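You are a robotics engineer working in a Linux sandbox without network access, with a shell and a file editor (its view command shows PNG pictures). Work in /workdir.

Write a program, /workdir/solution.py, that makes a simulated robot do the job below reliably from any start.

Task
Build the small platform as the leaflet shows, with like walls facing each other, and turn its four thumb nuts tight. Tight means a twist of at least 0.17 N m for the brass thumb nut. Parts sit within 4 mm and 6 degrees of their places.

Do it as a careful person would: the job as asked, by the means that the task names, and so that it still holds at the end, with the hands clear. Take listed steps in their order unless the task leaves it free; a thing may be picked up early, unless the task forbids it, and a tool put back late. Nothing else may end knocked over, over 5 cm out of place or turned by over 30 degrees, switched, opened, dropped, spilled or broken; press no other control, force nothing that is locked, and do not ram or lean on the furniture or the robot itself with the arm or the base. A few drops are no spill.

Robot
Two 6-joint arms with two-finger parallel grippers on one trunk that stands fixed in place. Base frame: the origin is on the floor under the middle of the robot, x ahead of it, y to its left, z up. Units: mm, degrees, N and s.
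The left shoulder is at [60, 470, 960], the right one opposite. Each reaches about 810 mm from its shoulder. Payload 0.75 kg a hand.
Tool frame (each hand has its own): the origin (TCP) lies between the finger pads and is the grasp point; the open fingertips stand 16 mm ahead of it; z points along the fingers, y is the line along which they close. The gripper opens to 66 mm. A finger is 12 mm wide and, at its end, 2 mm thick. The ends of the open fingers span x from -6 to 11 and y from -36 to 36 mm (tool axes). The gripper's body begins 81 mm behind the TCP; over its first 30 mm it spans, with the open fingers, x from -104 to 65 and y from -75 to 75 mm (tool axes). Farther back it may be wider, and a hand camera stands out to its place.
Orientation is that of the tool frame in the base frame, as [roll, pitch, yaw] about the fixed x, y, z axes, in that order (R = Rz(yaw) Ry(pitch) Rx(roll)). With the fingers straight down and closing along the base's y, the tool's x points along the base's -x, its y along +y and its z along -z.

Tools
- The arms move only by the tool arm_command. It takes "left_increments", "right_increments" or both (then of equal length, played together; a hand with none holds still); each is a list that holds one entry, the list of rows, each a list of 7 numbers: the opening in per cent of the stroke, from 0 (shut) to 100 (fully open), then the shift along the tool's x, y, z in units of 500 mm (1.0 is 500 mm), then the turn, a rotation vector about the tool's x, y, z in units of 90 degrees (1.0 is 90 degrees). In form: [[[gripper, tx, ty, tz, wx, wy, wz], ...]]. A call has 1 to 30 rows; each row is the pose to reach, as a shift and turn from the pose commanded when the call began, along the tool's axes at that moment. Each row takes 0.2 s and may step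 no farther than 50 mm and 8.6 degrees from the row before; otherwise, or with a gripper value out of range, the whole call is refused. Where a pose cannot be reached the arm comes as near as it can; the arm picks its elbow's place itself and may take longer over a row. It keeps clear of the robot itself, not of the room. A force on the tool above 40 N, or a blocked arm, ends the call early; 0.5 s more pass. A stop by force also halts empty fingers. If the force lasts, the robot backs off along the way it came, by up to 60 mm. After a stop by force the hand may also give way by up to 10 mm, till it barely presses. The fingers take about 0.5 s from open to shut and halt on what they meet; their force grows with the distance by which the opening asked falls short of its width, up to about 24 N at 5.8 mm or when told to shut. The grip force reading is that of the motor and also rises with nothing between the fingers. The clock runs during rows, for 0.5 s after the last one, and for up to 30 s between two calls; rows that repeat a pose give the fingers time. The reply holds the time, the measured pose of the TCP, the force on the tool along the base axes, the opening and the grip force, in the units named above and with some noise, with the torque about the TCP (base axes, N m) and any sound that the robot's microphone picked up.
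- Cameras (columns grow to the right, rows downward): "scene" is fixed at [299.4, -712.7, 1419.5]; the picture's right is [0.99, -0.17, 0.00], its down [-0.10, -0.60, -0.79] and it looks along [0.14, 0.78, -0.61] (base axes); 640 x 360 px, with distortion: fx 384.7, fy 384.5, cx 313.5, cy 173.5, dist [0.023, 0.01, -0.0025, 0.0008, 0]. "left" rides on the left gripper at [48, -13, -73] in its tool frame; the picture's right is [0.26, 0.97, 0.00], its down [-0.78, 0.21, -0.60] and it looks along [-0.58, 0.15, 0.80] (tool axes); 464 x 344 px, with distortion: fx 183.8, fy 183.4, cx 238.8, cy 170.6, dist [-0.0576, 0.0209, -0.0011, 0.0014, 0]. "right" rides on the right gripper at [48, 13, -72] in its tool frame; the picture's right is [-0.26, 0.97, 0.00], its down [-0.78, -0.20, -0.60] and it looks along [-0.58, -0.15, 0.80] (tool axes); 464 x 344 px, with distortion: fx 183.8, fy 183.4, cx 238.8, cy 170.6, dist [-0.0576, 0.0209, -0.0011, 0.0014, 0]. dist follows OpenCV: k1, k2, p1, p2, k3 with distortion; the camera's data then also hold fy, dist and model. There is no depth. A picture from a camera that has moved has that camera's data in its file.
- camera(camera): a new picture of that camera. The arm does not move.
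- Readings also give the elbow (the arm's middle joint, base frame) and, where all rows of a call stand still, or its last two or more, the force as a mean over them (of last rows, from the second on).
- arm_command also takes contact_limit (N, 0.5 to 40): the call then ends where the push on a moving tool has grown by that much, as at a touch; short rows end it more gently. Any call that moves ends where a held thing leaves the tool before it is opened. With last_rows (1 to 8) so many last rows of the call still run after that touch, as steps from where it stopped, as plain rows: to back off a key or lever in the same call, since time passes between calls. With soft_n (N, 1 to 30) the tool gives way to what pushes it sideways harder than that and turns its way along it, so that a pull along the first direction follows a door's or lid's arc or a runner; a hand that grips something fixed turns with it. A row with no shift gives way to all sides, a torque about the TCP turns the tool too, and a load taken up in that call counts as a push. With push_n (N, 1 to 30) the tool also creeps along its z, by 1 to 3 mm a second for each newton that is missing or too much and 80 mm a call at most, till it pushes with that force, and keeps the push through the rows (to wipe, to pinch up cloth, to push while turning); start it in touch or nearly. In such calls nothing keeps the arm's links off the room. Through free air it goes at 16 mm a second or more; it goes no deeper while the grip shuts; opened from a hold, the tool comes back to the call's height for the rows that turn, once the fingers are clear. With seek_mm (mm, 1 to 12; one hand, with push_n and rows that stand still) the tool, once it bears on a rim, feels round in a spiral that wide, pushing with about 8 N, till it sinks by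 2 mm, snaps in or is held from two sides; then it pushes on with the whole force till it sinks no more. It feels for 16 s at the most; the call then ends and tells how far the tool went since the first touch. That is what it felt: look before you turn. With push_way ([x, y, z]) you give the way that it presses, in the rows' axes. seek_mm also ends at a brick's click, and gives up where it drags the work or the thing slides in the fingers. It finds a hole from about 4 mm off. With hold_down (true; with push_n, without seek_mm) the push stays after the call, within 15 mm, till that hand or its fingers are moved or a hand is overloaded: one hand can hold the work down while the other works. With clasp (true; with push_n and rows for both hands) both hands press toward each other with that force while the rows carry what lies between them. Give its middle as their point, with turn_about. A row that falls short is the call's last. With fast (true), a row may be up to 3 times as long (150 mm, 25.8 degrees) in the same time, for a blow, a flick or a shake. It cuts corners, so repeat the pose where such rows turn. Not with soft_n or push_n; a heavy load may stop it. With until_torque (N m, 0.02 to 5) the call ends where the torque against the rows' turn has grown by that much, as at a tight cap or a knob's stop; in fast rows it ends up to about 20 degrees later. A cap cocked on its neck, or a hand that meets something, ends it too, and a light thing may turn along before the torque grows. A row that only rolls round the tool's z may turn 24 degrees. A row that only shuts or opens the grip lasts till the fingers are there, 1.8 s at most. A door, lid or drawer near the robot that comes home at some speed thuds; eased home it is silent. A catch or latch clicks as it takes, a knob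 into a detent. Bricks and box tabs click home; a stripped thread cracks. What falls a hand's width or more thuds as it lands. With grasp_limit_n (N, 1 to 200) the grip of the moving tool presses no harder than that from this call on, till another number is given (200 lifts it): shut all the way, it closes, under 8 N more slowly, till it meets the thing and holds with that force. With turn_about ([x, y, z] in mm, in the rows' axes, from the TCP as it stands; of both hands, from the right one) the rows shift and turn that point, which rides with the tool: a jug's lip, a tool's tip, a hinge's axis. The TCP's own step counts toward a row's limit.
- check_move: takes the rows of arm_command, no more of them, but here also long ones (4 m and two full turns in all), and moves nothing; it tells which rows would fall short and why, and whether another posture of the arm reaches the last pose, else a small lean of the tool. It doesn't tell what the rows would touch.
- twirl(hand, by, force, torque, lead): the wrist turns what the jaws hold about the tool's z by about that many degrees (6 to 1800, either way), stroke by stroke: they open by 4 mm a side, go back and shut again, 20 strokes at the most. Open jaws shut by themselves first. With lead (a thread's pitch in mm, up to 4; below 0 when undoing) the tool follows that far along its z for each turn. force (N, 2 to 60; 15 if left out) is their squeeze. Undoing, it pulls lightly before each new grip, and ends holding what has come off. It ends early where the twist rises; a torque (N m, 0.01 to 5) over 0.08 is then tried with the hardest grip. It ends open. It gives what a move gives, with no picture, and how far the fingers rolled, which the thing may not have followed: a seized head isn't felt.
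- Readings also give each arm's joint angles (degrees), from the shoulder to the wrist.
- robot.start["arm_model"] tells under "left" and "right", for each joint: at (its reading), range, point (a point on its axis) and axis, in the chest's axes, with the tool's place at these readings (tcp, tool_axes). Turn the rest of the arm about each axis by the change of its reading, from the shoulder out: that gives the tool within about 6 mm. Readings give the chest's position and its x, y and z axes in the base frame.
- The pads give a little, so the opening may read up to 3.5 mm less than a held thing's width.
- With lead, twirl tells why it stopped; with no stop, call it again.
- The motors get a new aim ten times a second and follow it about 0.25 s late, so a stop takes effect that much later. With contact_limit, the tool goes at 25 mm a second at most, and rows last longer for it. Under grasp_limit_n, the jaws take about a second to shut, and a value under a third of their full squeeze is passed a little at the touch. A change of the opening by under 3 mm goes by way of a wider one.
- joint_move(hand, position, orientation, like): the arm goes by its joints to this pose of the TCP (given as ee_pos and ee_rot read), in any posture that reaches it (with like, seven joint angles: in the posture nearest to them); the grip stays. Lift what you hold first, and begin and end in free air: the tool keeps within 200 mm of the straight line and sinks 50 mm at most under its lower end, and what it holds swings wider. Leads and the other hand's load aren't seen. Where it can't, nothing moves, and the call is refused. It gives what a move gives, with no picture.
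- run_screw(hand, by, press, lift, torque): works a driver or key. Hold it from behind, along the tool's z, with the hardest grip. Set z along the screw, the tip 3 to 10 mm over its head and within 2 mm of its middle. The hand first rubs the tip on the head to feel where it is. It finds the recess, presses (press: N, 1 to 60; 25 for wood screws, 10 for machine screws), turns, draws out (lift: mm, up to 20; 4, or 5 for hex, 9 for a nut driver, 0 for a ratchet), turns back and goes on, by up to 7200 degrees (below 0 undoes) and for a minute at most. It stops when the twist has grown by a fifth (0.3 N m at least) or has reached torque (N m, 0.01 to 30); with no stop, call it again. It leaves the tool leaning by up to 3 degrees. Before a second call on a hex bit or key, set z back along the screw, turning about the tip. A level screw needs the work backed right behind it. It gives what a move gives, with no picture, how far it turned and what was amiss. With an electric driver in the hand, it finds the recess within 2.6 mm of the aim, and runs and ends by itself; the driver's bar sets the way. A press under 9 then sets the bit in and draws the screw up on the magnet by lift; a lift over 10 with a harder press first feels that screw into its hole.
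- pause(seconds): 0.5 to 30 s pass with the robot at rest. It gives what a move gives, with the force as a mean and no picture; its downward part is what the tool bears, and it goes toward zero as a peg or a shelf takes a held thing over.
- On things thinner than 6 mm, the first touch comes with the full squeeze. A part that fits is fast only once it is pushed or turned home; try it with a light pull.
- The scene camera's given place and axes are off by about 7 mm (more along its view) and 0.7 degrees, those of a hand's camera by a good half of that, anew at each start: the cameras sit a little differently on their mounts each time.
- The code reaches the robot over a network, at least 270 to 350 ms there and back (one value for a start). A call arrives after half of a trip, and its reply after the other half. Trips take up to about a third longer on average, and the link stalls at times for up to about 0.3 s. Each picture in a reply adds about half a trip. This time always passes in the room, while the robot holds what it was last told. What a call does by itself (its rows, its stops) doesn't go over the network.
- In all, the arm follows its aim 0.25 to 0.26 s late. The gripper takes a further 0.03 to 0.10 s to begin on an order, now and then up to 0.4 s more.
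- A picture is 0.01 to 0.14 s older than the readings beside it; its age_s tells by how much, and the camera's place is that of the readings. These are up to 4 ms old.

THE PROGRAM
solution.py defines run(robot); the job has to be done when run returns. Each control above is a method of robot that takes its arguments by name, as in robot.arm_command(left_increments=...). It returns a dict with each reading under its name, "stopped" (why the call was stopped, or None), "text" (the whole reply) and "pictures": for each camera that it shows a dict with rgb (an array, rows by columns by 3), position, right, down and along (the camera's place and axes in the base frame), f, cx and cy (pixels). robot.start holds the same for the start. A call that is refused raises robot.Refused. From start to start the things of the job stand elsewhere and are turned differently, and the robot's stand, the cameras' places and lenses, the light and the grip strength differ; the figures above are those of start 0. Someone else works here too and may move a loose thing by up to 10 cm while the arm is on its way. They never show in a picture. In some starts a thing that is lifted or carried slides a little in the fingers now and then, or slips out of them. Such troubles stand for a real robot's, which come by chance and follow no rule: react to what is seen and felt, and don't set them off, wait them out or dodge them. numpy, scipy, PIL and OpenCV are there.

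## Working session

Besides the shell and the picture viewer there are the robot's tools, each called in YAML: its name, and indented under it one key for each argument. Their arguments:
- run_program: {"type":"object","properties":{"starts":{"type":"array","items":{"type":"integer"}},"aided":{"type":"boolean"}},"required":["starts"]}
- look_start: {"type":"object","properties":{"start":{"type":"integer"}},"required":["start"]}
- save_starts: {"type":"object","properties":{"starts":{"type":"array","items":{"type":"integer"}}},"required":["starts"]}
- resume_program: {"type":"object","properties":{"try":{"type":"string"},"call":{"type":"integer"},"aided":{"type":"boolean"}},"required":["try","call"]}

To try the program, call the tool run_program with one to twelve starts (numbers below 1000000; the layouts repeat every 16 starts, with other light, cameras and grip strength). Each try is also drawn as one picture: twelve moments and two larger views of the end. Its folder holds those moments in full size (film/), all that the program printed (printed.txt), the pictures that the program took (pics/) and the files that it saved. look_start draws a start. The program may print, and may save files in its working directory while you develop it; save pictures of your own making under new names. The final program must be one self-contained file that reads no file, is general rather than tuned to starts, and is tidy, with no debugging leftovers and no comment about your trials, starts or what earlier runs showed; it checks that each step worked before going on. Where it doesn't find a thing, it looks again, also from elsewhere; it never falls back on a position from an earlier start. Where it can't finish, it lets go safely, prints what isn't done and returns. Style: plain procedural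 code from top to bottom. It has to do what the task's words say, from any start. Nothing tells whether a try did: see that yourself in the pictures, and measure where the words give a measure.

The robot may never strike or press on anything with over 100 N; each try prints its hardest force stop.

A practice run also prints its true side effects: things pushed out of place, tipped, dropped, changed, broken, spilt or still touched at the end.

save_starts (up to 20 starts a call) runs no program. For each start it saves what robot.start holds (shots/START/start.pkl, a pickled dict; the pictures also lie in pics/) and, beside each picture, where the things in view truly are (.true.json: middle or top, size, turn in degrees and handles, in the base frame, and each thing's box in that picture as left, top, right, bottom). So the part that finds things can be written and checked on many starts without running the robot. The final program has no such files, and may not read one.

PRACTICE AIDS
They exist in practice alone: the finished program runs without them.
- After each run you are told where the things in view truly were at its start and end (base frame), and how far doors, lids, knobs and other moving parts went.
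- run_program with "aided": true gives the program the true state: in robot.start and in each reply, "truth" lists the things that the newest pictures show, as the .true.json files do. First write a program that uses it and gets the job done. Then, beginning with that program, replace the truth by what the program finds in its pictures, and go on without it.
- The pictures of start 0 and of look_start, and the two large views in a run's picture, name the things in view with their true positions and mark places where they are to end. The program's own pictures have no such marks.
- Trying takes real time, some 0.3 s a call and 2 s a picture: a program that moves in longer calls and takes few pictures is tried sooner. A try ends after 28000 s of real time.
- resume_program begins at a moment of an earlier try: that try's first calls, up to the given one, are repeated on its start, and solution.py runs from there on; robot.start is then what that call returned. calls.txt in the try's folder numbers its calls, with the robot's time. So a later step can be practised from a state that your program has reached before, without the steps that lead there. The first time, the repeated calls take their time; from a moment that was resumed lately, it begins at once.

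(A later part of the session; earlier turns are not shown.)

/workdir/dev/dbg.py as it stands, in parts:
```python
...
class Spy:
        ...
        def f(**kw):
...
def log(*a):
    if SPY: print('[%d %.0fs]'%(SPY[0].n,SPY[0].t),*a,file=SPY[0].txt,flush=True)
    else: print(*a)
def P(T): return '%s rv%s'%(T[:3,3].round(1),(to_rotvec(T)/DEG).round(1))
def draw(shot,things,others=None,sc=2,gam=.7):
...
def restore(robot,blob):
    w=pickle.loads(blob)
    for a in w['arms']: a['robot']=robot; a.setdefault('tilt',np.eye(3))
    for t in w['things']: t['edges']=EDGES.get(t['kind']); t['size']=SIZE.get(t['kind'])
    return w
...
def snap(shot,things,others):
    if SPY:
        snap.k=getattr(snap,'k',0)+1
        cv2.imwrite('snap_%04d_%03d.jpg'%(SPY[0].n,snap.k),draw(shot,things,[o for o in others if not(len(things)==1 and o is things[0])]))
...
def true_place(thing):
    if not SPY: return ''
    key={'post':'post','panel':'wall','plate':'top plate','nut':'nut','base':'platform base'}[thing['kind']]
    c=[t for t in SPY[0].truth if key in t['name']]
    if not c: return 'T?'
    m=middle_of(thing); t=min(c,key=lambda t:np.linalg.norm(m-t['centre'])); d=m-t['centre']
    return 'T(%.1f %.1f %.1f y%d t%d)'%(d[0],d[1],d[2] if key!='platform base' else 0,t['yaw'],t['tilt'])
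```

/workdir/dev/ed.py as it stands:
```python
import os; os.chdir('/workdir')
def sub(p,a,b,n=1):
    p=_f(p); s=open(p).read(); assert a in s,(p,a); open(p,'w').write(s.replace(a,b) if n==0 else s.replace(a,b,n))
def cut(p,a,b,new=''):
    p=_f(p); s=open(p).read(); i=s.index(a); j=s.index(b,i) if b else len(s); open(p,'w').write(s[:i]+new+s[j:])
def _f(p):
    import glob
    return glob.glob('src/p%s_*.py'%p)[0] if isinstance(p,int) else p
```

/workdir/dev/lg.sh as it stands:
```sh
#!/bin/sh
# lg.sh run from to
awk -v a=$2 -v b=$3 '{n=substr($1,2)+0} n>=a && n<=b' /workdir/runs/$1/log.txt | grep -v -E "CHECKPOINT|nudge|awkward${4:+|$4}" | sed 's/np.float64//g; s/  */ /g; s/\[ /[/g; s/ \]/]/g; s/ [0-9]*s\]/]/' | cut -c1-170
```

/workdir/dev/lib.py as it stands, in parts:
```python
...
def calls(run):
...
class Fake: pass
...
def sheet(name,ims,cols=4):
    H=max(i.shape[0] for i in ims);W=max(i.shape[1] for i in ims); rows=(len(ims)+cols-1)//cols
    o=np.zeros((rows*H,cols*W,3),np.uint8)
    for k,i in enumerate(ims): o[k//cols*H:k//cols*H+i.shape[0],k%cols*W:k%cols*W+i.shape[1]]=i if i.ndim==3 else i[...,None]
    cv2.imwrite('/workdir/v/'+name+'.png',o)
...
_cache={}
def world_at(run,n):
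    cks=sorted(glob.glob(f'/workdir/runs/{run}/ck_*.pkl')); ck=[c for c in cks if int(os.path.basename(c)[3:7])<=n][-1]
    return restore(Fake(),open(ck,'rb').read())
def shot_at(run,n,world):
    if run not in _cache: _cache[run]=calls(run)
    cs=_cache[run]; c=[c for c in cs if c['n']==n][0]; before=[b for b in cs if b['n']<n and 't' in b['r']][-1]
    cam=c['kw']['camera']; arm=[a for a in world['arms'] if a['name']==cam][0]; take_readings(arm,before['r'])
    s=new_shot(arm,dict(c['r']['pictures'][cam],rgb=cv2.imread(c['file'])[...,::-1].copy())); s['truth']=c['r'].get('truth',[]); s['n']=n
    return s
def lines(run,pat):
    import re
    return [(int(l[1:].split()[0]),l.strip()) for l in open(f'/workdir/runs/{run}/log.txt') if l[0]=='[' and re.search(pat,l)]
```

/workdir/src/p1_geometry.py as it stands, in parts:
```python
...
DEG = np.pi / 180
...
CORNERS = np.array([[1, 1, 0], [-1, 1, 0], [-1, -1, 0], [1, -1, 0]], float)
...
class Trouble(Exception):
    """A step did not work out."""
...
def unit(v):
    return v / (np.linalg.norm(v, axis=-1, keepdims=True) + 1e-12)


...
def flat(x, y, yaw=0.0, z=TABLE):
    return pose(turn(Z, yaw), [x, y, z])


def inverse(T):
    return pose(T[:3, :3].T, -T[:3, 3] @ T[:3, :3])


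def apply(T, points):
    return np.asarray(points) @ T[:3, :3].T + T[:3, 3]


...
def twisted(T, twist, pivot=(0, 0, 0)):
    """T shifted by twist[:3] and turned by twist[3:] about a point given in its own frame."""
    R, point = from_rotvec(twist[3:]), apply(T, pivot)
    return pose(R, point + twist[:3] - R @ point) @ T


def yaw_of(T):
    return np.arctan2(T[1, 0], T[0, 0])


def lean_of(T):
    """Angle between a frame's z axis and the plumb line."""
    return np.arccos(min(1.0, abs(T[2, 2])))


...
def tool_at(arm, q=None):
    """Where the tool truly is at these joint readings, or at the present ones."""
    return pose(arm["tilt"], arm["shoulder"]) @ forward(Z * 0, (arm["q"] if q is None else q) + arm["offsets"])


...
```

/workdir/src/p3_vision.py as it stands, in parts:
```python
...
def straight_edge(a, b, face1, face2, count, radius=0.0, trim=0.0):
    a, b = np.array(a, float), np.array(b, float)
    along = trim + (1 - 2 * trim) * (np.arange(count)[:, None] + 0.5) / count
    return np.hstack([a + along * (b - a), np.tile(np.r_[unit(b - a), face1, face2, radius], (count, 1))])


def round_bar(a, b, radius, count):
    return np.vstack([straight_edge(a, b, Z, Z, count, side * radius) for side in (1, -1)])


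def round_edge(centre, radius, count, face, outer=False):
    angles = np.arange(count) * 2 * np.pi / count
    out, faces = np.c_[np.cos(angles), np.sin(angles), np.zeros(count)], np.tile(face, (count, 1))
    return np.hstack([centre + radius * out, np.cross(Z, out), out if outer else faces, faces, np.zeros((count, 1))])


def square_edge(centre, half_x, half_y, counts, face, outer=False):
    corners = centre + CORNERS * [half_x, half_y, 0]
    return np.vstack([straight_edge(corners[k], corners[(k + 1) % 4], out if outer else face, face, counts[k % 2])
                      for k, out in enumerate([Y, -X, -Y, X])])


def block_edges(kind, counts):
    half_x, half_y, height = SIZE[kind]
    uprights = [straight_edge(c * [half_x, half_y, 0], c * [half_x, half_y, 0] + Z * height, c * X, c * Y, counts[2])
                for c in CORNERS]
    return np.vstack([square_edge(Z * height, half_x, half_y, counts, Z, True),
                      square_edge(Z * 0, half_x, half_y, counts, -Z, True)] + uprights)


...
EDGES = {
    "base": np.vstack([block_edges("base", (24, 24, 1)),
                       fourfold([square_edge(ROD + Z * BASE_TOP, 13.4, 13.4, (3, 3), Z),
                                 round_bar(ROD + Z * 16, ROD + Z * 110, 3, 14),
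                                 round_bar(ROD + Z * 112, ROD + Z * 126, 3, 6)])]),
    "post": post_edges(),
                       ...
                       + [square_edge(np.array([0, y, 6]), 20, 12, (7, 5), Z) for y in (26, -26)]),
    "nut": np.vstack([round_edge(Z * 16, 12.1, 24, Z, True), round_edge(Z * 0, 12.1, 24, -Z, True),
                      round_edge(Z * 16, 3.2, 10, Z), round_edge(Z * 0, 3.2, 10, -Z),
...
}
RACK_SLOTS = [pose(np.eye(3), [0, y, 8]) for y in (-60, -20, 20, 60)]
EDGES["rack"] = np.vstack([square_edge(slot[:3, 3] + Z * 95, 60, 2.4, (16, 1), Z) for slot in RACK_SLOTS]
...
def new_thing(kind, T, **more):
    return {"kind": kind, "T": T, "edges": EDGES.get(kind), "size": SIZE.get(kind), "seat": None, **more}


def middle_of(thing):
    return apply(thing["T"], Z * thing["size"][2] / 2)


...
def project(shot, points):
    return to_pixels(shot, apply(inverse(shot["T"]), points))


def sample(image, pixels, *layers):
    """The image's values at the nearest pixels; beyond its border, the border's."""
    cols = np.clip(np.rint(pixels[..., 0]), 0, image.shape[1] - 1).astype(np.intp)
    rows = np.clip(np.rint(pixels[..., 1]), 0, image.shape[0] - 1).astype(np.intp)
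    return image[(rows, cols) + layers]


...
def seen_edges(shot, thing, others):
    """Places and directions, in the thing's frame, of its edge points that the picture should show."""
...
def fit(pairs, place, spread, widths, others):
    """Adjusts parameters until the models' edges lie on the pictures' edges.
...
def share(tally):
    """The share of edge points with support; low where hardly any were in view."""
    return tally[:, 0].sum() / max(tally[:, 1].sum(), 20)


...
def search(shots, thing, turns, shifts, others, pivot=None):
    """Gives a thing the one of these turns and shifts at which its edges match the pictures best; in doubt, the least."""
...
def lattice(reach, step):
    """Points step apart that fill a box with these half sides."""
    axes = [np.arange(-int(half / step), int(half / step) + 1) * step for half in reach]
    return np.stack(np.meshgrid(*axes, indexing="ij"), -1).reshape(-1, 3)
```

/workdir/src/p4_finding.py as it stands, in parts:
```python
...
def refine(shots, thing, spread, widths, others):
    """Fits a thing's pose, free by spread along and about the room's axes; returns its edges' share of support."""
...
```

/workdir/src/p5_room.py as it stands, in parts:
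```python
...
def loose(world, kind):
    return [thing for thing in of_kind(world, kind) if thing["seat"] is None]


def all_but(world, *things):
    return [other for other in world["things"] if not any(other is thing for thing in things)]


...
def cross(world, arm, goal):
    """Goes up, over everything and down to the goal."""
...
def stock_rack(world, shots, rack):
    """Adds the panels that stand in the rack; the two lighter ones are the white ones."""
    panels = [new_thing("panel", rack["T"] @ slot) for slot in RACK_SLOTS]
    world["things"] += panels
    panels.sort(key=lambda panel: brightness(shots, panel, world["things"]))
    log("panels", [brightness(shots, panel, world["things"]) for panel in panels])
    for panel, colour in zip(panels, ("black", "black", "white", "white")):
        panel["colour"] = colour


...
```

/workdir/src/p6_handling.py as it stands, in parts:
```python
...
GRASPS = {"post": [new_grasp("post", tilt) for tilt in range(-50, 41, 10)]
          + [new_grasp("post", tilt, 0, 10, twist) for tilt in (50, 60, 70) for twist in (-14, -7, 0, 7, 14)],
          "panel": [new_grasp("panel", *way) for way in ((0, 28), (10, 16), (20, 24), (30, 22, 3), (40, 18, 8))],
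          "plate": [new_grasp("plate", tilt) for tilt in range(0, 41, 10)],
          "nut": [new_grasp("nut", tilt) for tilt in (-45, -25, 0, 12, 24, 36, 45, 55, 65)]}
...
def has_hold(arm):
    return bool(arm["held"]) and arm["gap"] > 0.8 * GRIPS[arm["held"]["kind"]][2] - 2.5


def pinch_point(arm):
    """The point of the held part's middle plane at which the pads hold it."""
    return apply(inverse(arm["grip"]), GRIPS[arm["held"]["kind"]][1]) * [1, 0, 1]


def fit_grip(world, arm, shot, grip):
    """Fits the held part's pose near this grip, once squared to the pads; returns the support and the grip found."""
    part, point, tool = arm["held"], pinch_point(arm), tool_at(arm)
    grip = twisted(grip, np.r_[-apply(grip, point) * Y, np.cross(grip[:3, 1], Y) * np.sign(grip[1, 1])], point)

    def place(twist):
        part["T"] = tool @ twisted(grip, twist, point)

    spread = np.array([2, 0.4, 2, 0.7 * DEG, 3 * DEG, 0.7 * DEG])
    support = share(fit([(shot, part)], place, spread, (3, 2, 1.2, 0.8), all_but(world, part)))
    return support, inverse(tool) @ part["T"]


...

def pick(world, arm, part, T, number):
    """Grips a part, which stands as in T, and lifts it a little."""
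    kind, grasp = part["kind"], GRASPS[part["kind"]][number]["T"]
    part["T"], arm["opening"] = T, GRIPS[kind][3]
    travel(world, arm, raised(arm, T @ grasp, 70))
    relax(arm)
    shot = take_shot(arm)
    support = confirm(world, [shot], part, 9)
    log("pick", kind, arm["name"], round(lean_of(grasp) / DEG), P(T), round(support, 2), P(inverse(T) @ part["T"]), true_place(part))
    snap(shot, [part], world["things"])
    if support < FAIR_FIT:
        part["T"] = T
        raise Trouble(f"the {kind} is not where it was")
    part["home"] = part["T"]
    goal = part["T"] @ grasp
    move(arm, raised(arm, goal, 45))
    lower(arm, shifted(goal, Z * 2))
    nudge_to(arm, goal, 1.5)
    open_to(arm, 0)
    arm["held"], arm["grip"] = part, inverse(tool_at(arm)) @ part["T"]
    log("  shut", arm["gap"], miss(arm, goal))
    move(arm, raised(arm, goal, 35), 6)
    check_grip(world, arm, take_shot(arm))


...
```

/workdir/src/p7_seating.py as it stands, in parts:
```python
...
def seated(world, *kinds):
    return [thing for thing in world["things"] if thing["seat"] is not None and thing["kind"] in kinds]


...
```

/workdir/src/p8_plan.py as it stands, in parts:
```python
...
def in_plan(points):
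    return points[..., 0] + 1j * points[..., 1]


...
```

View /workdir/v/t.png

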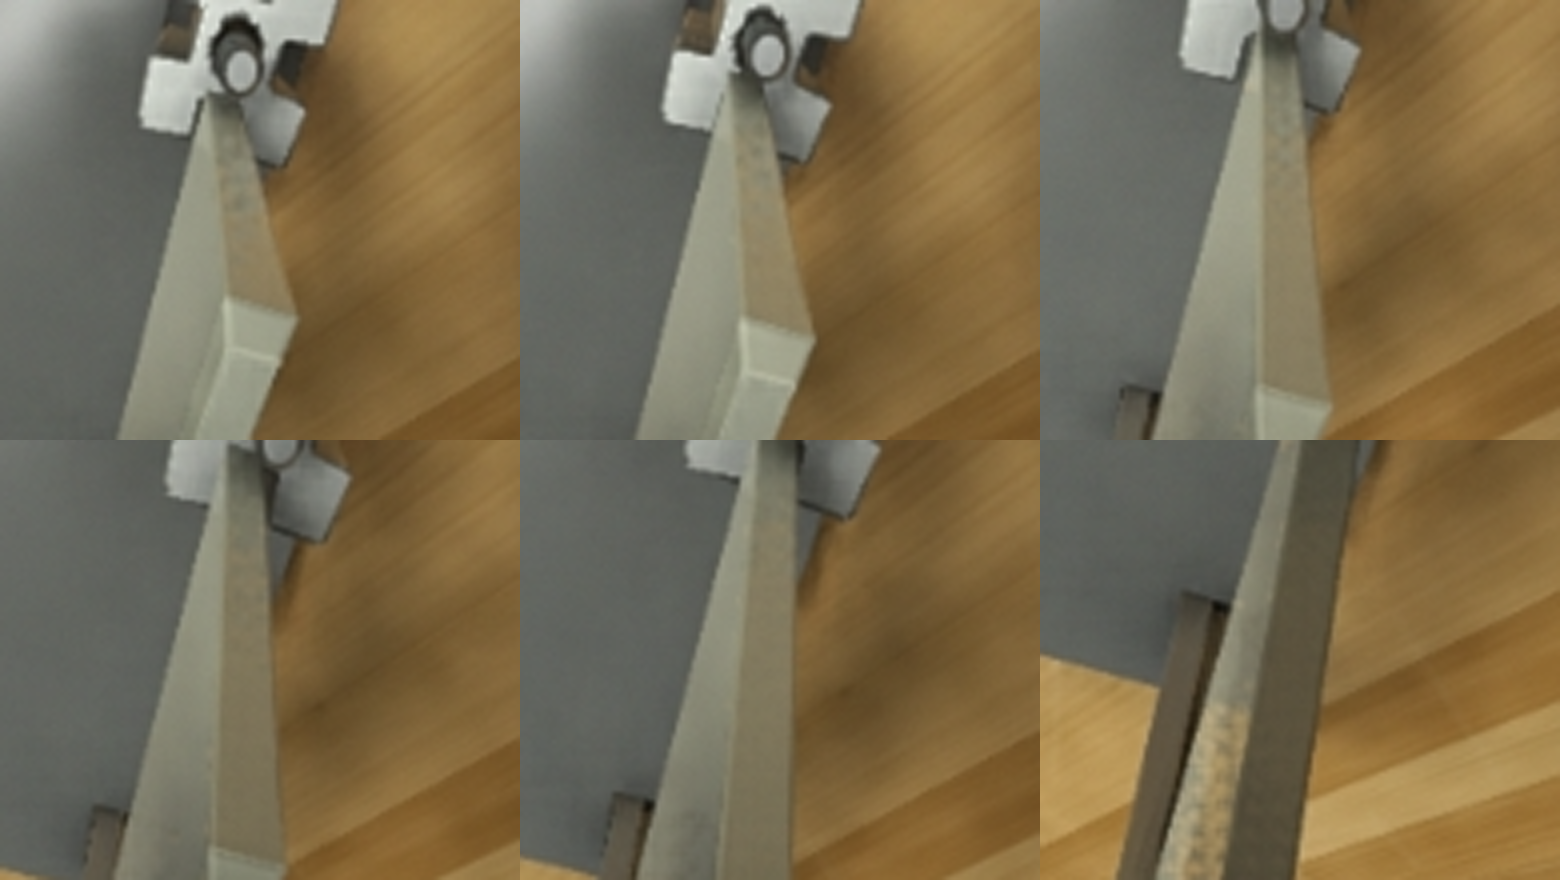

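```bash
cd /workdir && cat dev/tile.py | head -12; A=""; for f in runs/024_start1/snap_0611* runs/024_start1/snap_0614_127* runs/024_start2/snap_0591* runs/024_start5/snap_0090* runs/024_start5/snap_0092* runs/024_start5/snap_0111*; do A="$A $f@340,130,590,350"; done; python3 dev/tile.py t 3 2 $A
```

```text
#!/usr/bin/env python3
"""tile.py out cols scale files..."""
import sys,cv2,numpy as np,os
out,cols,sc=sys.argv[1],int(sys.argv[2]),float(sys.argv[3])
ims=[]
for f in sys.argv[4:]:
    crop=None
    if '@' in f: f,c=f.split('@'); crop=list(map(int,c.split(',')))
    im=cv2.imread(f)
    if crop: im=im[crop[1]:crop[3],crop[0]:crop[2]]
    im=cv2.resize(im,None,fx=sc,fy=sc,interpolation=cv2.INTER_CUBIC if sc>=1 else cv2.INTER_AREA)
    g=float(os.environ.get('G',1))
```

View /workdir/v/t.png

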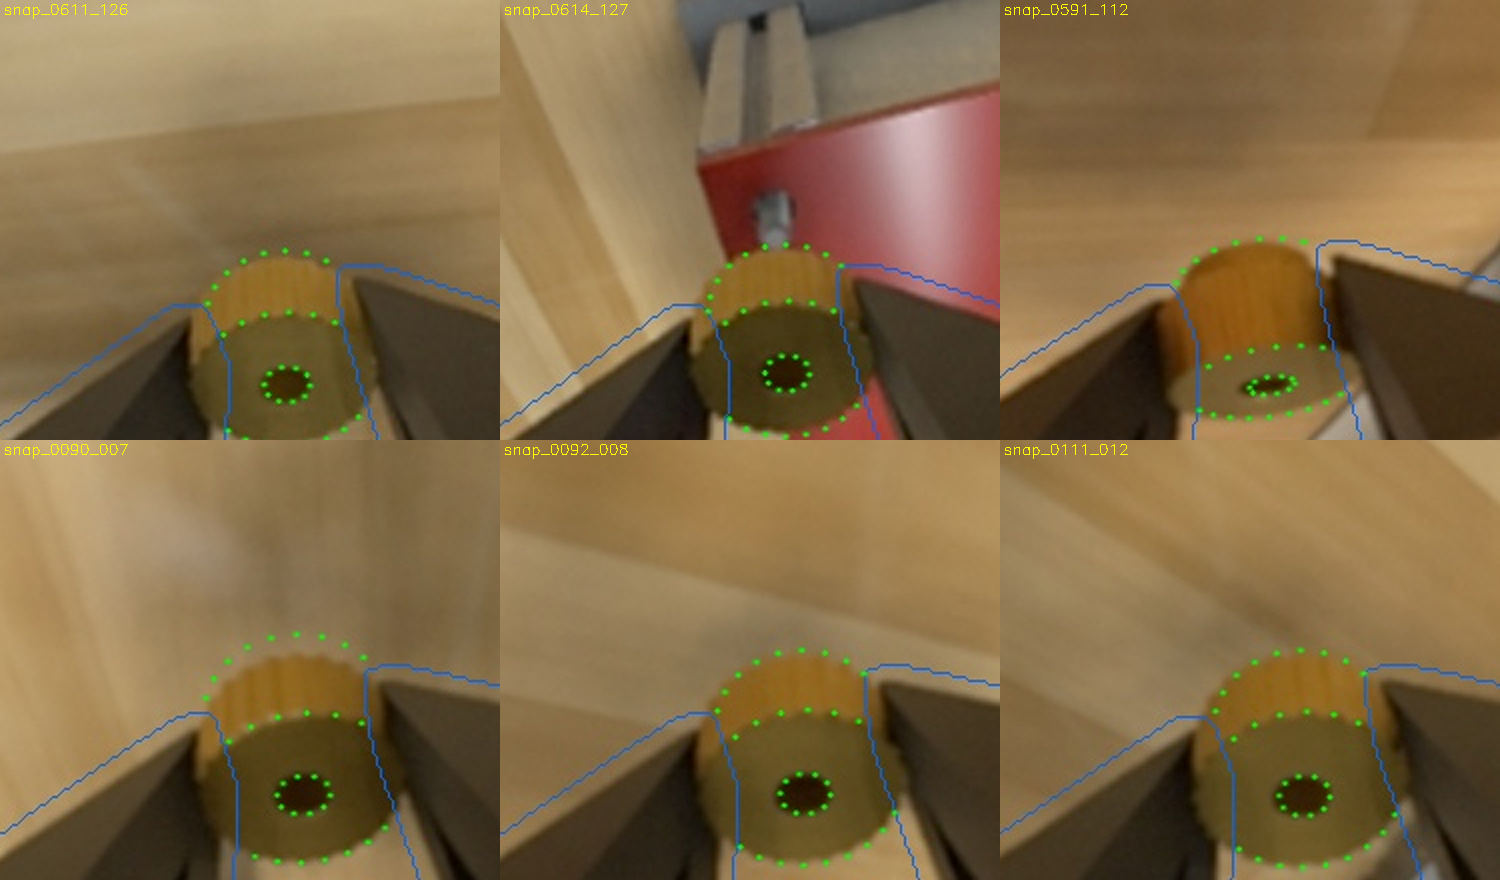

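```bash
cd /workdir && dev/lg.sh 024_start1 634 672 "TEXT|locate"; python3 - <<'EOF'
exec(open('/workdir/dev/lib.py').read())
ims=[]
for run,ns in (('024_start1',[670]),('024_start2',[594,600]),('024_start0',[])):
    w=world_at(run,ns[0]) if ns else None
    for n in ns:
        s=shot_at(run,n,w); T=tool_at(s['arm'])
        t=min([t for t in s['truth'] if 'nut' in t['name']],key=lambda t:np.linalg.norm(t['centre']-T[:3,3])); b=t['box']; print(t)
        cx,cy=(b[0]+b[2])//2,(b[1]+b[3])//2; h=max(b[2]-b[0],b[3]-b[1])//2+6
        ims.append(cv2.resize((255*(s['rgb'][cy-h:cy+h,cx-h:cx+h,::-1]/255.)**.7).astype(np.uint8),(480,480),interpolation=cv2.INTER_CUBIC))
sheet('t',ims,3)
EOF
```

```text
[667] again nut 0.41 [390.9 -28.7 867.8] rv[0. 0. 89.3]
[667] hint nut [573.9 -166.5 740.] rv[0. 0. 0.] [0.74 0.74 0.77 0.78 0.79 0.75 0.74]
[667] plan nut [(2.6)]
[670] pick nut right 12 [573.9 -166.5 740.] rv[0. 0. 30.] 0.49 [-2.3 1.2 0.] rv[0. 0. 0.] T(1.2 -6.6 -4.0 y146 t90)
[670] TROUBLE the nut is not where it wasTraceback (most recent call last):
  File "<stdin>", line 7, in <module>
KeyError: 'box'
```

View /workdir/v/t.png

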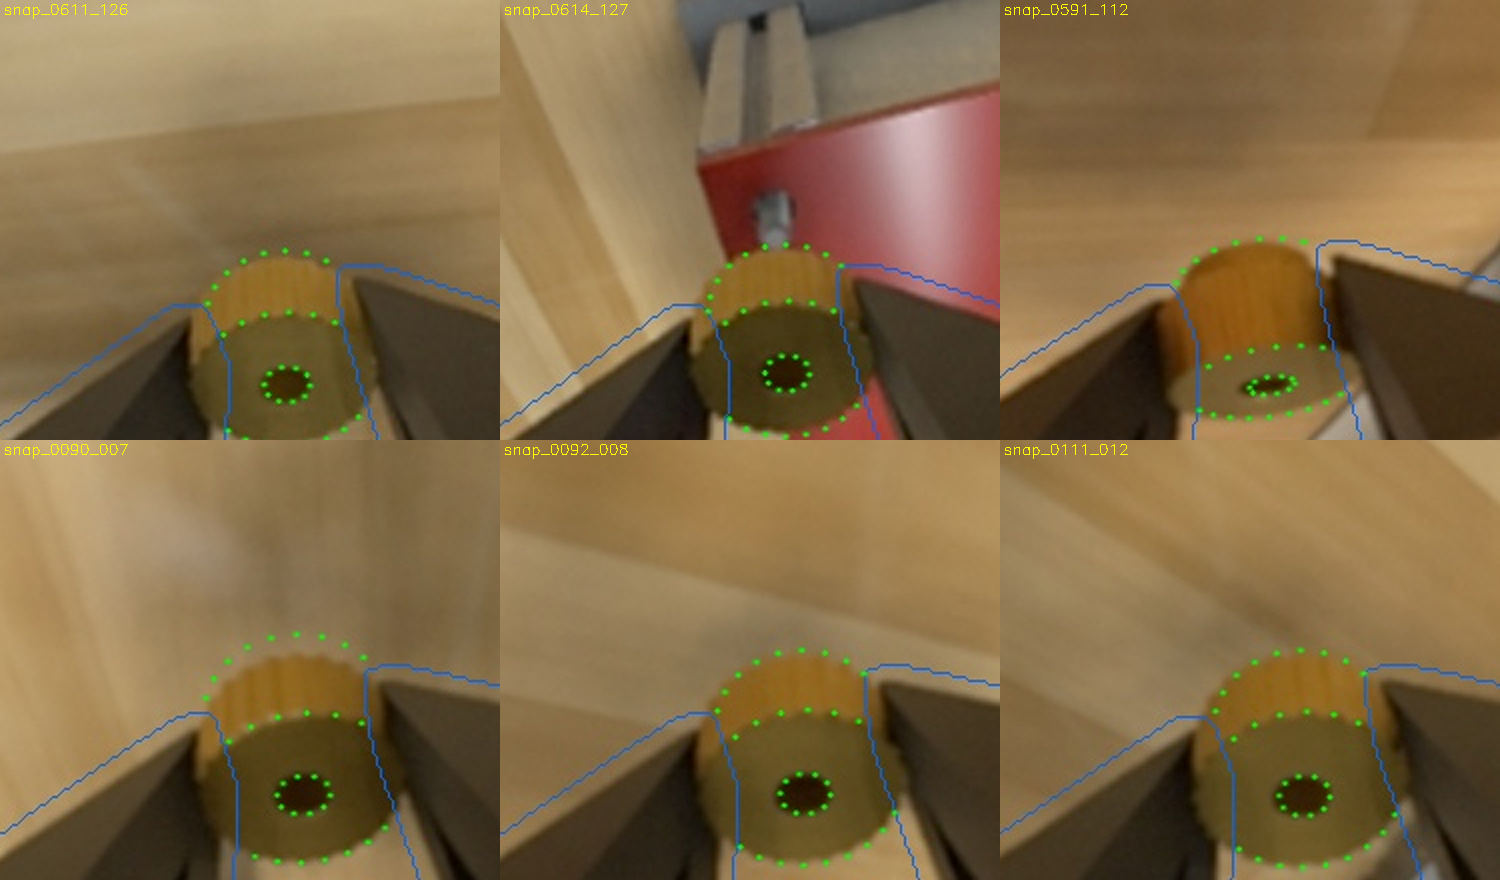

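```bash
cd /workdir && python3 - <<'EOF'
exec(open('/workdir/dev/lib.py').read())
ims=[]; run='024_start1'; w=world_at(run,670)
s=shot_at(run,670,w); cx,cy=project(s,np.array([574,-167,752.])).astype(int); h=24
def crop(s,cx,cy,h): return cv2.resize((255*(s['rgb'][max(cy-h,0):cy+h,max(cx-h,0):cx+h,::-1]/255.)**.7).astype(np.uint8),(400,400),interpolation=cv2.INTER_CUBIC)
ims.append(crop(s,cx,cy,h))
# lowest-angle close views of seated nuts
best=[]
run='024_start2'; w=world_at(run,700)
for c in calls(run):
    if c['name']=='camera' and 580<c['n']<760:
        s=shot_at(run,c['n'],w)
        for nut in seated(w,'nut')[:3]:
            d=s['T'][:3,3]-middle_of(nut); p=project(s,middle_of(nut))
            if sample(s['free'],p): best.append((d[2],crop(s,*p.astype(int),int(3300/np.linalg.norm(d)))))
best.sort(key=lambda b:b[0]); print([round(b[0]) for b in best[:3]])
sheet('t',ims+[b[1] for b in best[:2]],3)
EOF
```

```text
[9, 49, 50]
```

View /workdir/v/t.png

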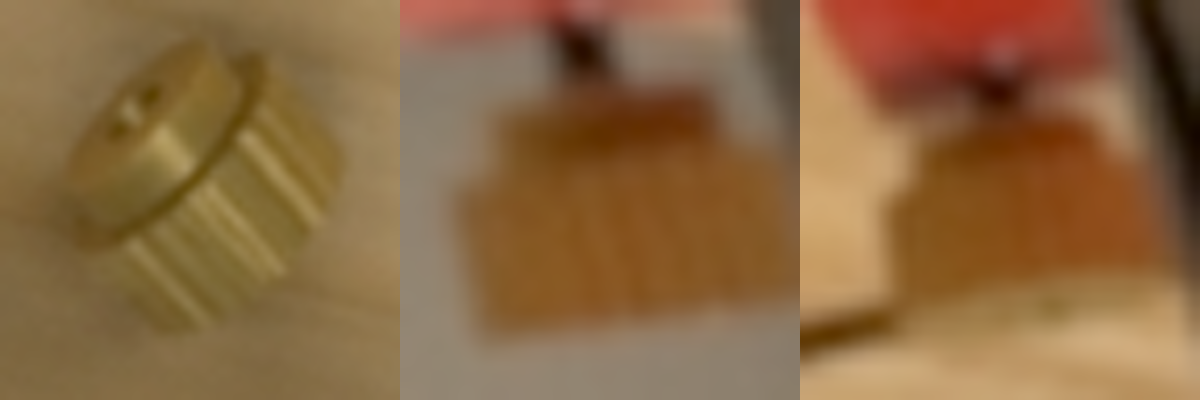

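```bash
cd /workdir; cat > dev/nuts.sh <<'EOF'
#!/bin/sh
awk -v a=$2 -v b=$3 '{n=substr($1,2)+0} n>=a && n<=b' /workdir/runs/$1/log.txt | sed 's/\[ */[/g; s/ *\]/]/g' | awk '$3=="tighten"{printf "\n%s %s %.2f:",$1,$4,$6} $3=="nut"{gsub(/]/,"",$7); printf " |%.1f(%s)",$7-856,$10} $3=="spin"{printf " S%s g%s",$4,$5} $3=="step"{k++; if($4>0.07) printf " %s",$4} $3=="twists"{printf " %s %s %s %s %s %s %s g%s",$4,$5,$6,$7,$8,$9,$10,$11} $3=="TROUBLE"{printf " TROUBLE"} END{print ""}' | sed 's/\([ [S-]\)0\./\1./g'
EOF
chmod +x dev/nuts.sh; dev/nuts.sh 024_start2 700 2200; dev/nuts.sh 024_start9 0 760
```

```text
[735 left .03: |6.5(0.5) S.05 g22.9 |6.3(1.3) S.04 g22.6 |5.5(1.5) S.04 g22.7 |4.6(1.6) S.05 g22.4 |3.9(1.9) S.01 g22.9 |3.4(1.4) S.01 g22.4 |2.6(1.6) .08 .09 .17 |1.4(1.4) [.24 .18 .08 .17 .23 .35 .39] g22.5 |1.9(1.9) [.17 .12 .13 .29 .29 .28 .21] g23.0
[831 left .05: |7.5(1.5) S-.01 g22.3 |6.6(1.6) S.02 g23.0 |6.3(2.3) S.05 g22.4 |5.1(2.1) S.02 g22.9 |5.2(3.3) S.02 g22.5 |4.0(2.0) S.02 g22.8 |3.2(2.2) S.14 g22.3 |1.6(1.6) [.12 .23 .29 .24 .2 .16 .1] g22.6 |0.7(0.7) [.25 .25 .2 .14 .12 .2 .31] g22.4
[909 left .04: |6.8(0.8) S.04 g23.0 |6.1(1.1) S.03 g22.4 |5.8(1.8) S.03 g23.1 |5.1(2.1) S.0 g22.3 |4.6(2.6) S.02 g23.1 |3.4(1.4) S.01 g22.6 |2.5(1.5) .1 .19 |1.5(1.5) [.13 .06 .2 .29 .34 .37 .36] g22.5 |0.7(0.7) [.12 .03 .24 .33 .29 .23 .17] g22.9
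[1008 right .03: |5.4(5.4) S-.02 g22.1 |4.1(4.1) S-.03 g22.3 |2.8(2.8) S.01 g22.5 |-1.2(-1.2) |-3.6(-3.6) |-5.2(-5.3) |-4.6(-4.6) |-4.3(-4.3) |-4.7(-4.7) |-4.8(-4.8) |-5.1(-5.1) .08 |-5.8(-5.8) |-4.8(-4.8) |-4.9(-4.9) |-6.5(-6.5) |-5.3(-5.3) TROUBLE
[1383 right .05: |4.2(4.2) S-.03 g22.1 |3.0(3.0) TROUBLE
[1437 right .04: |4.1(4.2) S-.05 g22.7 |2.2(2.2) |-.8(-.8) |-4.2(-4.2) |-3.9(-3.9) |-3.9(-3.9) |-4.6(-4.7) |-6.3(-6.3) |-5.8(-5.8) |-6.2(-6.2) |-6.4(-6.4) |-8.2(-8.2) |-8.1(-8.2) |-8.2(-8.3) |-8.6(-8.6) |-7.8(-7.8) TROUBLE
[1851 right .04: |5.1(5.1) S.01 g22.3 |3.9(3.9) S.01 g23.0 |2.7(2.7) S-.01 g22.5 |1.4(1.4) |-1.9(-1.9) |-3.1(-3.1) |-4.3(-4.3) |-4.9(-4.9) |-4.7(-4.7) |-7.1(-7.1) |-6.9(-6.9) |-7.7(-7.7) |-7.5(-7.5) |-6.8(-6.8) |-5.7(-5.7) |-4.9(-4.9) TROUBLE

[516 left .03: |7.7(1.7) S.06 g22.6 |7.8(2.8) S.03 g22.4 |6.6(2.6) S.02 g22.7 |5.9(2.9) S.08 g22.4 |5.1(3.1) S.05 g22.9 |3.9(1.9) S.07 g22.4 |2.5(1.5) .13 |1.6(1.6) [.17 .23 .25 .31 .25 .2 .18] g22.9 |1.3(1.3) [.23 .41 .28 .19 .08 .06 .23] g22.2
[611 right .04: |6.4(0.4) S.04 g22.2 |6.1(1.1) S.01 g22.9 |4.4(0.4) S.02 g22.2 |3.8(0.8) S.02 g22.9 |3.5(1.5) S.05 g22.1 |2.0(0.1) |1.3(0.3) .09 .15 |0.6(0.6) [.25 .25 .22 .11 .05 .18 .28] g22.4 |0.9(0.9) [.14 .1 .04 .18 .36 .33 .38] g22.5
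[722 right .03: |5.3(-.7) S.03 g22.7 |4.0(-1.0) S.08 g22.6 |4.4(0.3) S.01 g22.2 |4.5(1.5) S.05 g22.7 |3.5(1.5) S.04 g22.2 |3.1(1.1) S.07 g22.8 |1.9(0.9)
```

```bash
cd /workdir && grep -E "pick nut|inspect nut" runs/024_start2/log.txt | tail -5 | sed 's/  */ /g' | cut -c1-150; cat runs/024_start*/log.txt | grep TEXT | grep -v "stopped in" | cut -d' ' -f4-12 | sed 's/[0-9.]\+/N/g' | sort | uniq -c | sort -rn | head; python3 - <<'EOF'
exec(open('/workdir/dev/ed.py').read())
cut(3,'def round_edge','def square_edge','''def round_edge(centre, radius, count, face, outer=False, undercut=0.0):
    angles = np.arange(count) * 2 * np.pi / count
    out, faces = np.c_[np.cos(angles), np.sin(angles), np.zeros(count)], np.tile(face, (count, 1))
    sides = unit(out - undercut * Z) if outer else faces
    return np.hstack([centre + radius * out, np.cross(Z, out), sides, faces, np.zeros((count, 1))])


''')
cut(3,'    "nut": np.vstack([round_edge','}\nRACK_SLOTS','''    "nut": np.vstack([round_edge(Z * 16, 12.1, 24, Z, True), round_edge(Z * 16, 3.2, 10, Z),
                      round_bar(Z * 5, Z * 16, 12.1, 4), round_edge(Z * 5, 12.1, 24, -Z, True),
                      round_edge(Z * 0, 9, 18, -Z, True, 0.8), round_edge(Z * 0, 3.2, 10, -Z)]),
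''')
EOF
cat >> dev/lib.py <<'EOF'
def to_mine(run):
    """planar rigid map from the true frame to the run's own frame"""
    w=world_at(run,57) if glob.glob(f'/workdir/runs/{run}/ck_00[0-5]*') else restore(Fake(),open(sorted(glob.glob(f'/workdir/runs/{run}/ck_*'))[0],'rb').read())
    if run not in _cache: _cache[run]=calls(run)
    tr={tuple(t['centre']) for c in _cache[run][:57] for t in c['r'].get('truth',[]) if any(k in t['name'] for k in('post','nut','top plate'))}
    A=np.array(list(tr)); M=np.array([middle_of(t) for t in w['things'] if t['kind'] in('post','nut','plate')])
    B=M[np.argmin(np.linalg.norm(A[:,None]-M,axis=2),1)]; a,b=in_plan(A),in_plan(B); r=np.sum((a-a.mean()).conj()*(b-b.mean())); r/=abs(r); t=b.mean()-r*a.mean()
    return flat(t.real,t.imag,np.angle(r),0)
KEY={'post':'post','panel':'wall','plate':'top plate','nut':'nut','base':'platform base'}
def holds(run,kind):
    """lists of grip-check call numbers, one list per pick"""
    out=[]; cur=None
    for n,l in lines(run,r'\] pick|  grip'):
        if '] pick' in l: cur=[] if l.split()[3]==kind else None; out+=[cur] if cur is not None else []
        elif cur is not None: cur.append(n)
    return [o for o in out if o]
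def true_middle(s,kind,M,near):
    c=apply(M,[t['centre'] for t in s['truth'] if KEY[kind] in t['name']]); return c[np.argmin(np.linalg.norm(c-near,axis=1))]
EOF
cat > dev/f2.py <<'EOF'
# nut dims from in-hand shots
exec(open('/workdir/dev/lib.py').read())
log=lambda *a:None
data=[]
for st in (0,1,2,3,4,5,9,13):
    run='024_start%d'%st; M=to_mine(run)
    for ns in holds(run,'nut'):
        w=world_at(run,ns[0]); s=shot_at(run,ns[0],w); T=tool_at(s['arm']); m=true_middle(s,'nut',M,T[:3,3])
        if np.linalg.norm(m-T[:3,3])<20 and not(st==2 and ns[0]>640): data.append((s,T,flat(*m[:2],yaw_of(T)+np.pi,m[2]-8)))
pickle.dump([({k:v for k,v in s.items() if k!='arm'},T,N) for s,T,N in data],open('/tmp/nuts.pkl','wb'))
print(len(data))
def model(r,h,rc,rh): return np.vstack([round_edge(Z*16,r,24,Z,True),round_edge(Z*16,rh,10,Z),round_bar(Z*h,Z*16,r,4),round_edge(Z*h,r,24,-Z,True),round_edge(Z*0,rc,18,-Z,True,.8)])
for dims in [(12.1,5,9,3.2),(12.1,4,9,3.2),(12.1,4.5,9,3.2),(12.1,5.5,9,3.2),(12.1,6,9,3.2),(11.8,5,9,3.2),(12.4,5,9,3.2),(12.1,5,8.5,3.2),(12.1,5,9.5,3.2),(12.1,5,9,2.9),(12.1,5,9,3.5)]:
    R=[]
    for s,T,N in data:
        t=new_thing('nut',N,edges=model(*dims)); refine([s],t,[1,1,.3,0,0,0],(3,2,1.2,.8,.6),[]); a=refine([s],t,[1,1,.3,0,0,0],(.6,),[]); e0=apply(inverse(T),middle_of(t))-apply(inverse(T),apply(N,Z*8))
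        for _ in range(5): b=refine([s],t,[2,2,2,3*DEG,3*DEG,0],(1.2,.8),[])
        R.append(np.r_[a,b,e0,apply(inverse(T),middle_of(t))-apply(inverse(T),apply(N,Z*8))])
    print(dims,np.mean(R,0),np.std(R,0)[2:])
EOF
python3 dev/f2.py
```

```text
[683 1460s] pick nut right 24 [398.4 -67.9 740. ] rv[ 0. 0. 60.] 0.6 [-0.5 0.9 0. ] rv[0. 0. 0.] T(-0.6 -1.9 -6.0 y48 t140)
[724 1541s] inspect nut 0.54 [-1.11 0.78 -2.2 ] T(-0.7 -2.0 3.8 y66 t180)
[821 1693s] inspect nut 0.86 [-0.04 0.11 0.32] T(0.2 -1.6 0.3 y28 t0)
[899 1820s] inspect nut 0.9 [-0.08 0.32 0.5 ] T(0.1 -1.6 0.5 y61 t0)
[997 1967s] inspect nut 0.92 [0.15 0.32 0.21] T(0.4 -1.6 0.2 y173 t0)
      3 heard: thud
34
(12.1, 5, 9, 3.2) [ 0.83  0.89 -0.27  0.16 -0.07  0.1   0.12 -0.63] [0.59 0.53 0.13 0.7  0.52 0.76]
(12.1, 4, 9, 3.2) [ 0.83  0.89 -0.43  0.16  0.02 -0.62  0.13  0.3 ] [0.61 0.54 0.11 0.66 0.61 0.74]
(12.1, 4.5, 9, 3.2) [ 0.83  0.89 -0.36  0.16 -0.01 -0.29  0.12 -0.12] [0.59 0.54 0.14 0.68 0.56 0.77]
(12.1, 5.5, 9, 3.2) [ 0.8   0.89 -0.18  0.16 -0.13  0.51  0.12 -1.18] [0.59 0.52 0.1  0.73 0.48 0.8 ]
(12.1, 6, 9, 3.2) [ 0.76  0.88 -0.2   0.16 -0.11  0.87  0.1  -1.65] [0.57 0.52 0.12 0.83 0.47 1.03]
(11.8, 5, 9, 3.2) [ 0.77  0.9  -0.21  0.14 -0.19  0.87  0.04 -2.  ] [0.6  0.49 0.12 0.79 0.48 1.06]
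(12.4, 5, 9, 3.2) [ 0.8   0.88 -0.39  0.19  0.11 -0.67  0.2   0.73] [0.59 0.55 0.13 0.67 0.62 0.61]
(12.1, 5, 8.5, 3.2) [ 0.83  0.89 -0.25  0.16 -0.09  0.15  0.14 -0.71] [0.6  0.53 0.09 0.69 0.5  0.63]
(12.1, 5, 9.5, 3.2) [ 0.82  0.89 -0.27  0.16 -0.07  0.04  0.11 -0.55] [0.59 0.53 0.14 0.75 0.53 0.94]
(12.1, 5, 9, 2.9) [ 0.75  0.84 -0.34  0.16 -0.07  0.2   0.12 -0.86] [0.62 0.51 0.12 0.71 0.51 0.82]
(12.1, 5, 9, 3.5) [ 0.84  0.9  -0.3   0.16 -0.04  0.03  0.12 -0.49] [0.59 0.53 0.13 0.7  0.52 0.77]
```

```bash
cd /workdir; python3 - <<'EOF'
exec(open('/workdir/dev/ed.py').read())
cut(3,'    "nut": np.vstack([round_edge','}\nRACK_SLOTS','''    "nut": np.vstack([round_edge(Z * 16, 12.1, 24, Z, True), round_edge(Z * 16, 3.35, 10, Z),
                      round_bar(Z * 4.6, Z * 16, 12.1, 4), round_edge(Z * 4.6, 12.1, 24, -Z, True),
                      round_edge(Z * 0, 9, 18, -Z, True, 0.8), round_edge(Z * 0, 3.35, 10, -Z)]),
''')
sub(3,'RACK_SLOTS = [','''# The hand's camera sees a held panel edge-on, and only its top corners show how deep it sits.
HELD_EDGES = dict(EDGES, panel=np.vstack(
    [block_edges("panel", (24, 4, 12))]
    + [straight_edge([x, -2.4, 95], [x, 2.4, 95], Z, X * np.sign(x), 8, trim=0.1) for x in (60, -60)]
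    + [straight_edge([x, y, 95], [x * 0.6, y, 95], Z, Y * np.sign(y), 6) for x in (60, -60) for y in (2.4, -2.4)]
    + [straight_edge([x, y, 95], [x, y, 75], X * np.sign(x), Y * np.sign(y), 4) for x in (60, -60) for y in (2.4, -2.4)]))
RACK_SLOTS = [''')
cut(6,'def fit_grip','def pick(','''def fit_grip(arm, shot, part, others):
    """Squares the held part to the pads and fits its pose; returns the support and the grip found."""
    point, tool = pinch_point(arm), tool_at(arm)
    grip = inverse(tool) @ part["T"]
    grip = twisted(grip, np.r_[-apply(grip, point) * Y, np.cross(grip[:3, 1], Y) * np.sign(grip[1, 1])], point)

    def place(twist):
        part["T"] = tool @ twisted(grip, twist, point)

    spread = np.array([2, 0.4, 2, 0.7 * DEG, 3 * DEG, 0.7 * DEG])
    support = share(fit([(shot, part)], place, spread, (3, 2, 1.2, 0.8), others))
    return support, inverse(tool) @ part["T"]


def check_grip(world, arm, shot):
    """Measures how the part sits in the fingers, seeking wider and wider if it has slid or turned there."""
    kind, tool, others = arm["held"]["kind"], tool_at(arm), all_but(world, arm["held"])
    if not has_hold(arm):
        raise Trouble(f"the {kind} is not in the fingers")
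    part = dict(arm["held"], edges=HELD_EDGES[kind])
    if len(seen_edges(shot, part, others)[0]) < 0.6 * len(seen_edges(shot, part, [])[0]):
        return
    support, grip = fit_grip(arm, shot, part, others)
    trace = [round(support, 2)]
    for enough, reach, angle, step in ((0.82, (8, 0, 22), 12, 1.0), (0.55, (14, 0, 25), 45, 1.4)):
        if support < enough:
            part["T"] = tool @ grip
            turns, shifts = lattice((0, angle, 0), step) * DEG, lattice(reach, step)
            search([shot], part, turns @ tool[:3, :3].T, shifts @ tool[:3, :3].T, others, pinch_point(arm))
            other = fit_grip(arm, shot, part, others)
            trace.append(round(other[0], 2))
            if other[0] > support + 0.06:
                support, grip = other
    log("  grip", *trace, P(inverse(arm["grip"]) @ grip), "gap", arm["gap"], true_place(dict(part, T=tool @ grip)))
    arm["grip"], arm["held"]["T"] = grip, tool @ grip
    snap(shot, [dict(part, T=tool @ grip)], others)
    if support < 0.4:
        raise Trouble(f"the {kind} is not in the fingers as it should be")


''')
EOF
cat > dev/f3.py <<'EOF'
# in-hand fit: tracking along logged holds, and recovery from made-up slides
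exec(open('/workdir/dev/lib.py').read())
kind=sys.argv[1]; L=[]
log=lambda *a:L.append(a)
rng=np.random.default_rng(0); E=[]; bad=[]; S=[]; ims=[]; sup=[]
for st in (0,1,2,3,4,5,9,13):
    run='024_start%d'%st; M=to_mine(run)
    for ns in holds(run,kind)[:5]:
        w=world_at(run,ns[0]); s=shot_at(run,ns[0],w); arm=s['arm']; T=tool_at(arm)
        pl=[l for n,l in lines(run,r'\] pick') if n<ns[0]][-1]; tilt=int(pl.split()[5])
        g=min(GRASPS[kind],key=lambda g:abs(lean_of(g['T'])/DEG-tilt)+g['cost']*.01)
        part=min(loose(w,kind),key=lambda p:np.linalg.norm(middle_of(p)-T[:3,3])); arm['held'],arm['grip']=part,inverse(g['T'])
        for k,n in enumerate(ns[:9]):
            s=shot_at(run,n,w); T=tool_at(arm); L.clear()
            try: check_grip(w,arm,s)
            except Trouble as e: bad.append((st,n,str(e)[-12:])); break
            if not L: continue
            sup.append(L[0][1]); m=true_middle(s,kind,M,middle_of(part)); e=(middle_of(part)-m)@part['T'][:3,:3]; E.append(e)
            if abs(e).max()>3.2: bad.append((st,n,e.round(1).tolist(),L[0][1])); ims.append(draw(s,[dict(part,edges=HELD_EDGES[kind])],[],1.3)[:300,150:450])
            if k in(0,1):
                good=arm['grip']; pp=pinch_point(arm)
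                tw=np.r_[rng.normal()*2,0,rng.uniform(-20,5),0,rng.normal()*(4 if k else 15)*DEG,0]
                if kind in('nut','plate'): tw[:3]*=.4
                arm['grip']=twisted(good,tw,pp); part['T']=T@arm['grip']
                try: check_grip(w,arm,s)
                except Trouble: pass
                d=np.linalg.norm(apply(arm['grip']-good,CORNERS*part['size']),axis=1).max(); S.append(d)
                if d>3: print('  slide',st,n,(tw/[1,1,1,1,DEG,1])[[0,2,4]],round(d,1),L[0][1],L[-1][1:4])
                arm['grip']=good
print(len(E),'mean',np.mean(E,0),'sd',np.std(E,0),'support',np.percentile(sup,[1,10,50,90])); print(bad); print('slides',len(S),np.percentile(S,[50,90,100]))
if ims: sheet('t',ims[:10],5)
EOF
time python3 dev/f3.py panel 2>&1 | sed 's/np.float64//g' | cut -c1-900
```

```text
  slide 0 329 [  0.25 -13.26   9.61] 5.2 0.8 ((0.41), (0.76), '[11.8  0.5 -8.3] rv[  0.5 -10.4  -0.1]')
  slide 0 540 [ -4.65 -19.16 -18.69] 13.2 0.91 ((0.26), (0.52), (0.68))
  slide 0 572 [ 0.82 -9.43 -1.93] 6.7 0.71 ((0.24), (0.9), '[ -5.2  -0.  -12. ] rv[-0.2  4.4  0.4]')
  slide 0 575 [ 2.73 -3.23  1.41] 6.2 0.84 ((0.8), (0.93), '[ 0.7  0.2 -4.5] rv[-0.1  1.1  0.4]')
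  slide 1 242 [  1.81 -10.41 -11.15] 3.1 0.61 ((0.53), (0.85), '[-16.3  -0.1  -8.8] rv[ 0.2 10.9 -0. ]')
  slide 1 320 [ 1.08 -6.87  1.42] 5.6 0.75 ((0.75), (0.76), '[ 0.3 -0.8 -3.6] rv[-0.3 -0.1  0.6]')
  slide 1 353 [ 2.99 -5.71  6.06] 12.5 0.9 ((0.68), (0.8), '[ 1.9 -0.5 -4.8] rv[-0.4 -0.9  1.1]')
  slide 1 387 [ -0.63 -14.32   7.84] 5.3 0.9 ((0.53), (0.9), '[ 10.7  -0.5 -13.6] rv[-0.5 -5.9  0.4]')
  slide 2 340 [  1.39 -14.23  -2.65] 13.3 0.8 ((0.48), (0.65), '[ -5.   -0.7 -10.2] rv[-0.5 10.6  0.1]')
  slide 2 372 [ -0.87 -15.04  26.09] 48.1 0.89 ((0.47), (0.57), '[ 4.1 -1.5 -3.9] rv[-1.1  4.6 -0.2]')
  slide 3 524 [ -1.47 -16.28   4.13] 19.3 0.65 ((0.43), (0.59), '[-1.6 -0.7 -6.1] rv[-0.6  3.8 -0.2]')
  slide 4 464 [  1.45 -11.39   4.66] 4.7 0.81 ((0.43), (0.73), '[  9.   -0.1 -12.4] rv[-0.3 -3.5  0. ]')
  slide 4 585 [ 1.58 -5.94  1.13] 3.5 0.91 ((0.9), '[ 3.8  0.2 -2.1] rv[ 0.3 -1.4  0.5]', 'gap')
  slide 5 368 [  0.64  -9.62 -28.52] 29.9 0.9 ((0.43), (0.65), '[-16.9  -0.4  -7.9] rv[-0.4 16.2 -0.4]')
  slide 5 400 [ -0.58 -13.15 -12.74] 10.7 0.88 ((0.46), (0.86), '[-10.   -0.4 -12.7] rv[-0.   8.4 -0.5]')
  slide 9 225 [  0.6  -10.48 -17.79] 16.8 0.77 ((0.42), (0.58), '[-11.5  -0.5  -9.8] rv[-0.3 10.9 -0.6]')
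  slide 9 325 [  1.23   3.14 -22.11] 20.0 0.78 ((0.35), (0.69), '[-11.8  -0.2   3.4] rv[-0.3 13.8 -0.4]')
  slide 13 269 [-0.4   2.76  2.08] 5.1 0.73 ((0.64), (0.64), '[-0.8 -0.1  0.7] rv[-0.3 -0.3  0.3]')
  slide 13 429 [ 3.29 -5.25 -2.34] 12.1 0.63 ((0.55), (0.58), '[ 5.9  0.  -0.3] rv[ 0.1 -3.4 -0.1]')
  slide 13 562 [-1.23 -4.94  2.92] 6.9 0.67 ((0.63), (0.68), '[ 0.1 -0.3 -0.7] rv[-0.3 -0.6  0.2]')
  slide 13 693 [ 1.61 -7.5  41.94] 3.6 0.83 ((0.41), (0.47), (0.86))
  slide 13 696 [ -0.95 -10.3   -5.17] 7.4 0.7 ((0.31), (0.57), '[-3.8 -0.4 -9.1] rv[-0.2  1.2 -0.2]')
189 mean [ 0.23  0.08 -0.3 ] sd [0.71 0.51 0.81] support [0.58 0.66 0.76 0.88]
[(0, 578, [3.6, -0.8, 1.6], (0.83))]
slides 70 [ 1.46 12.53 48.1 ]
real	0m45.804s
user	0m45.508s
sys	0m0.979s
```

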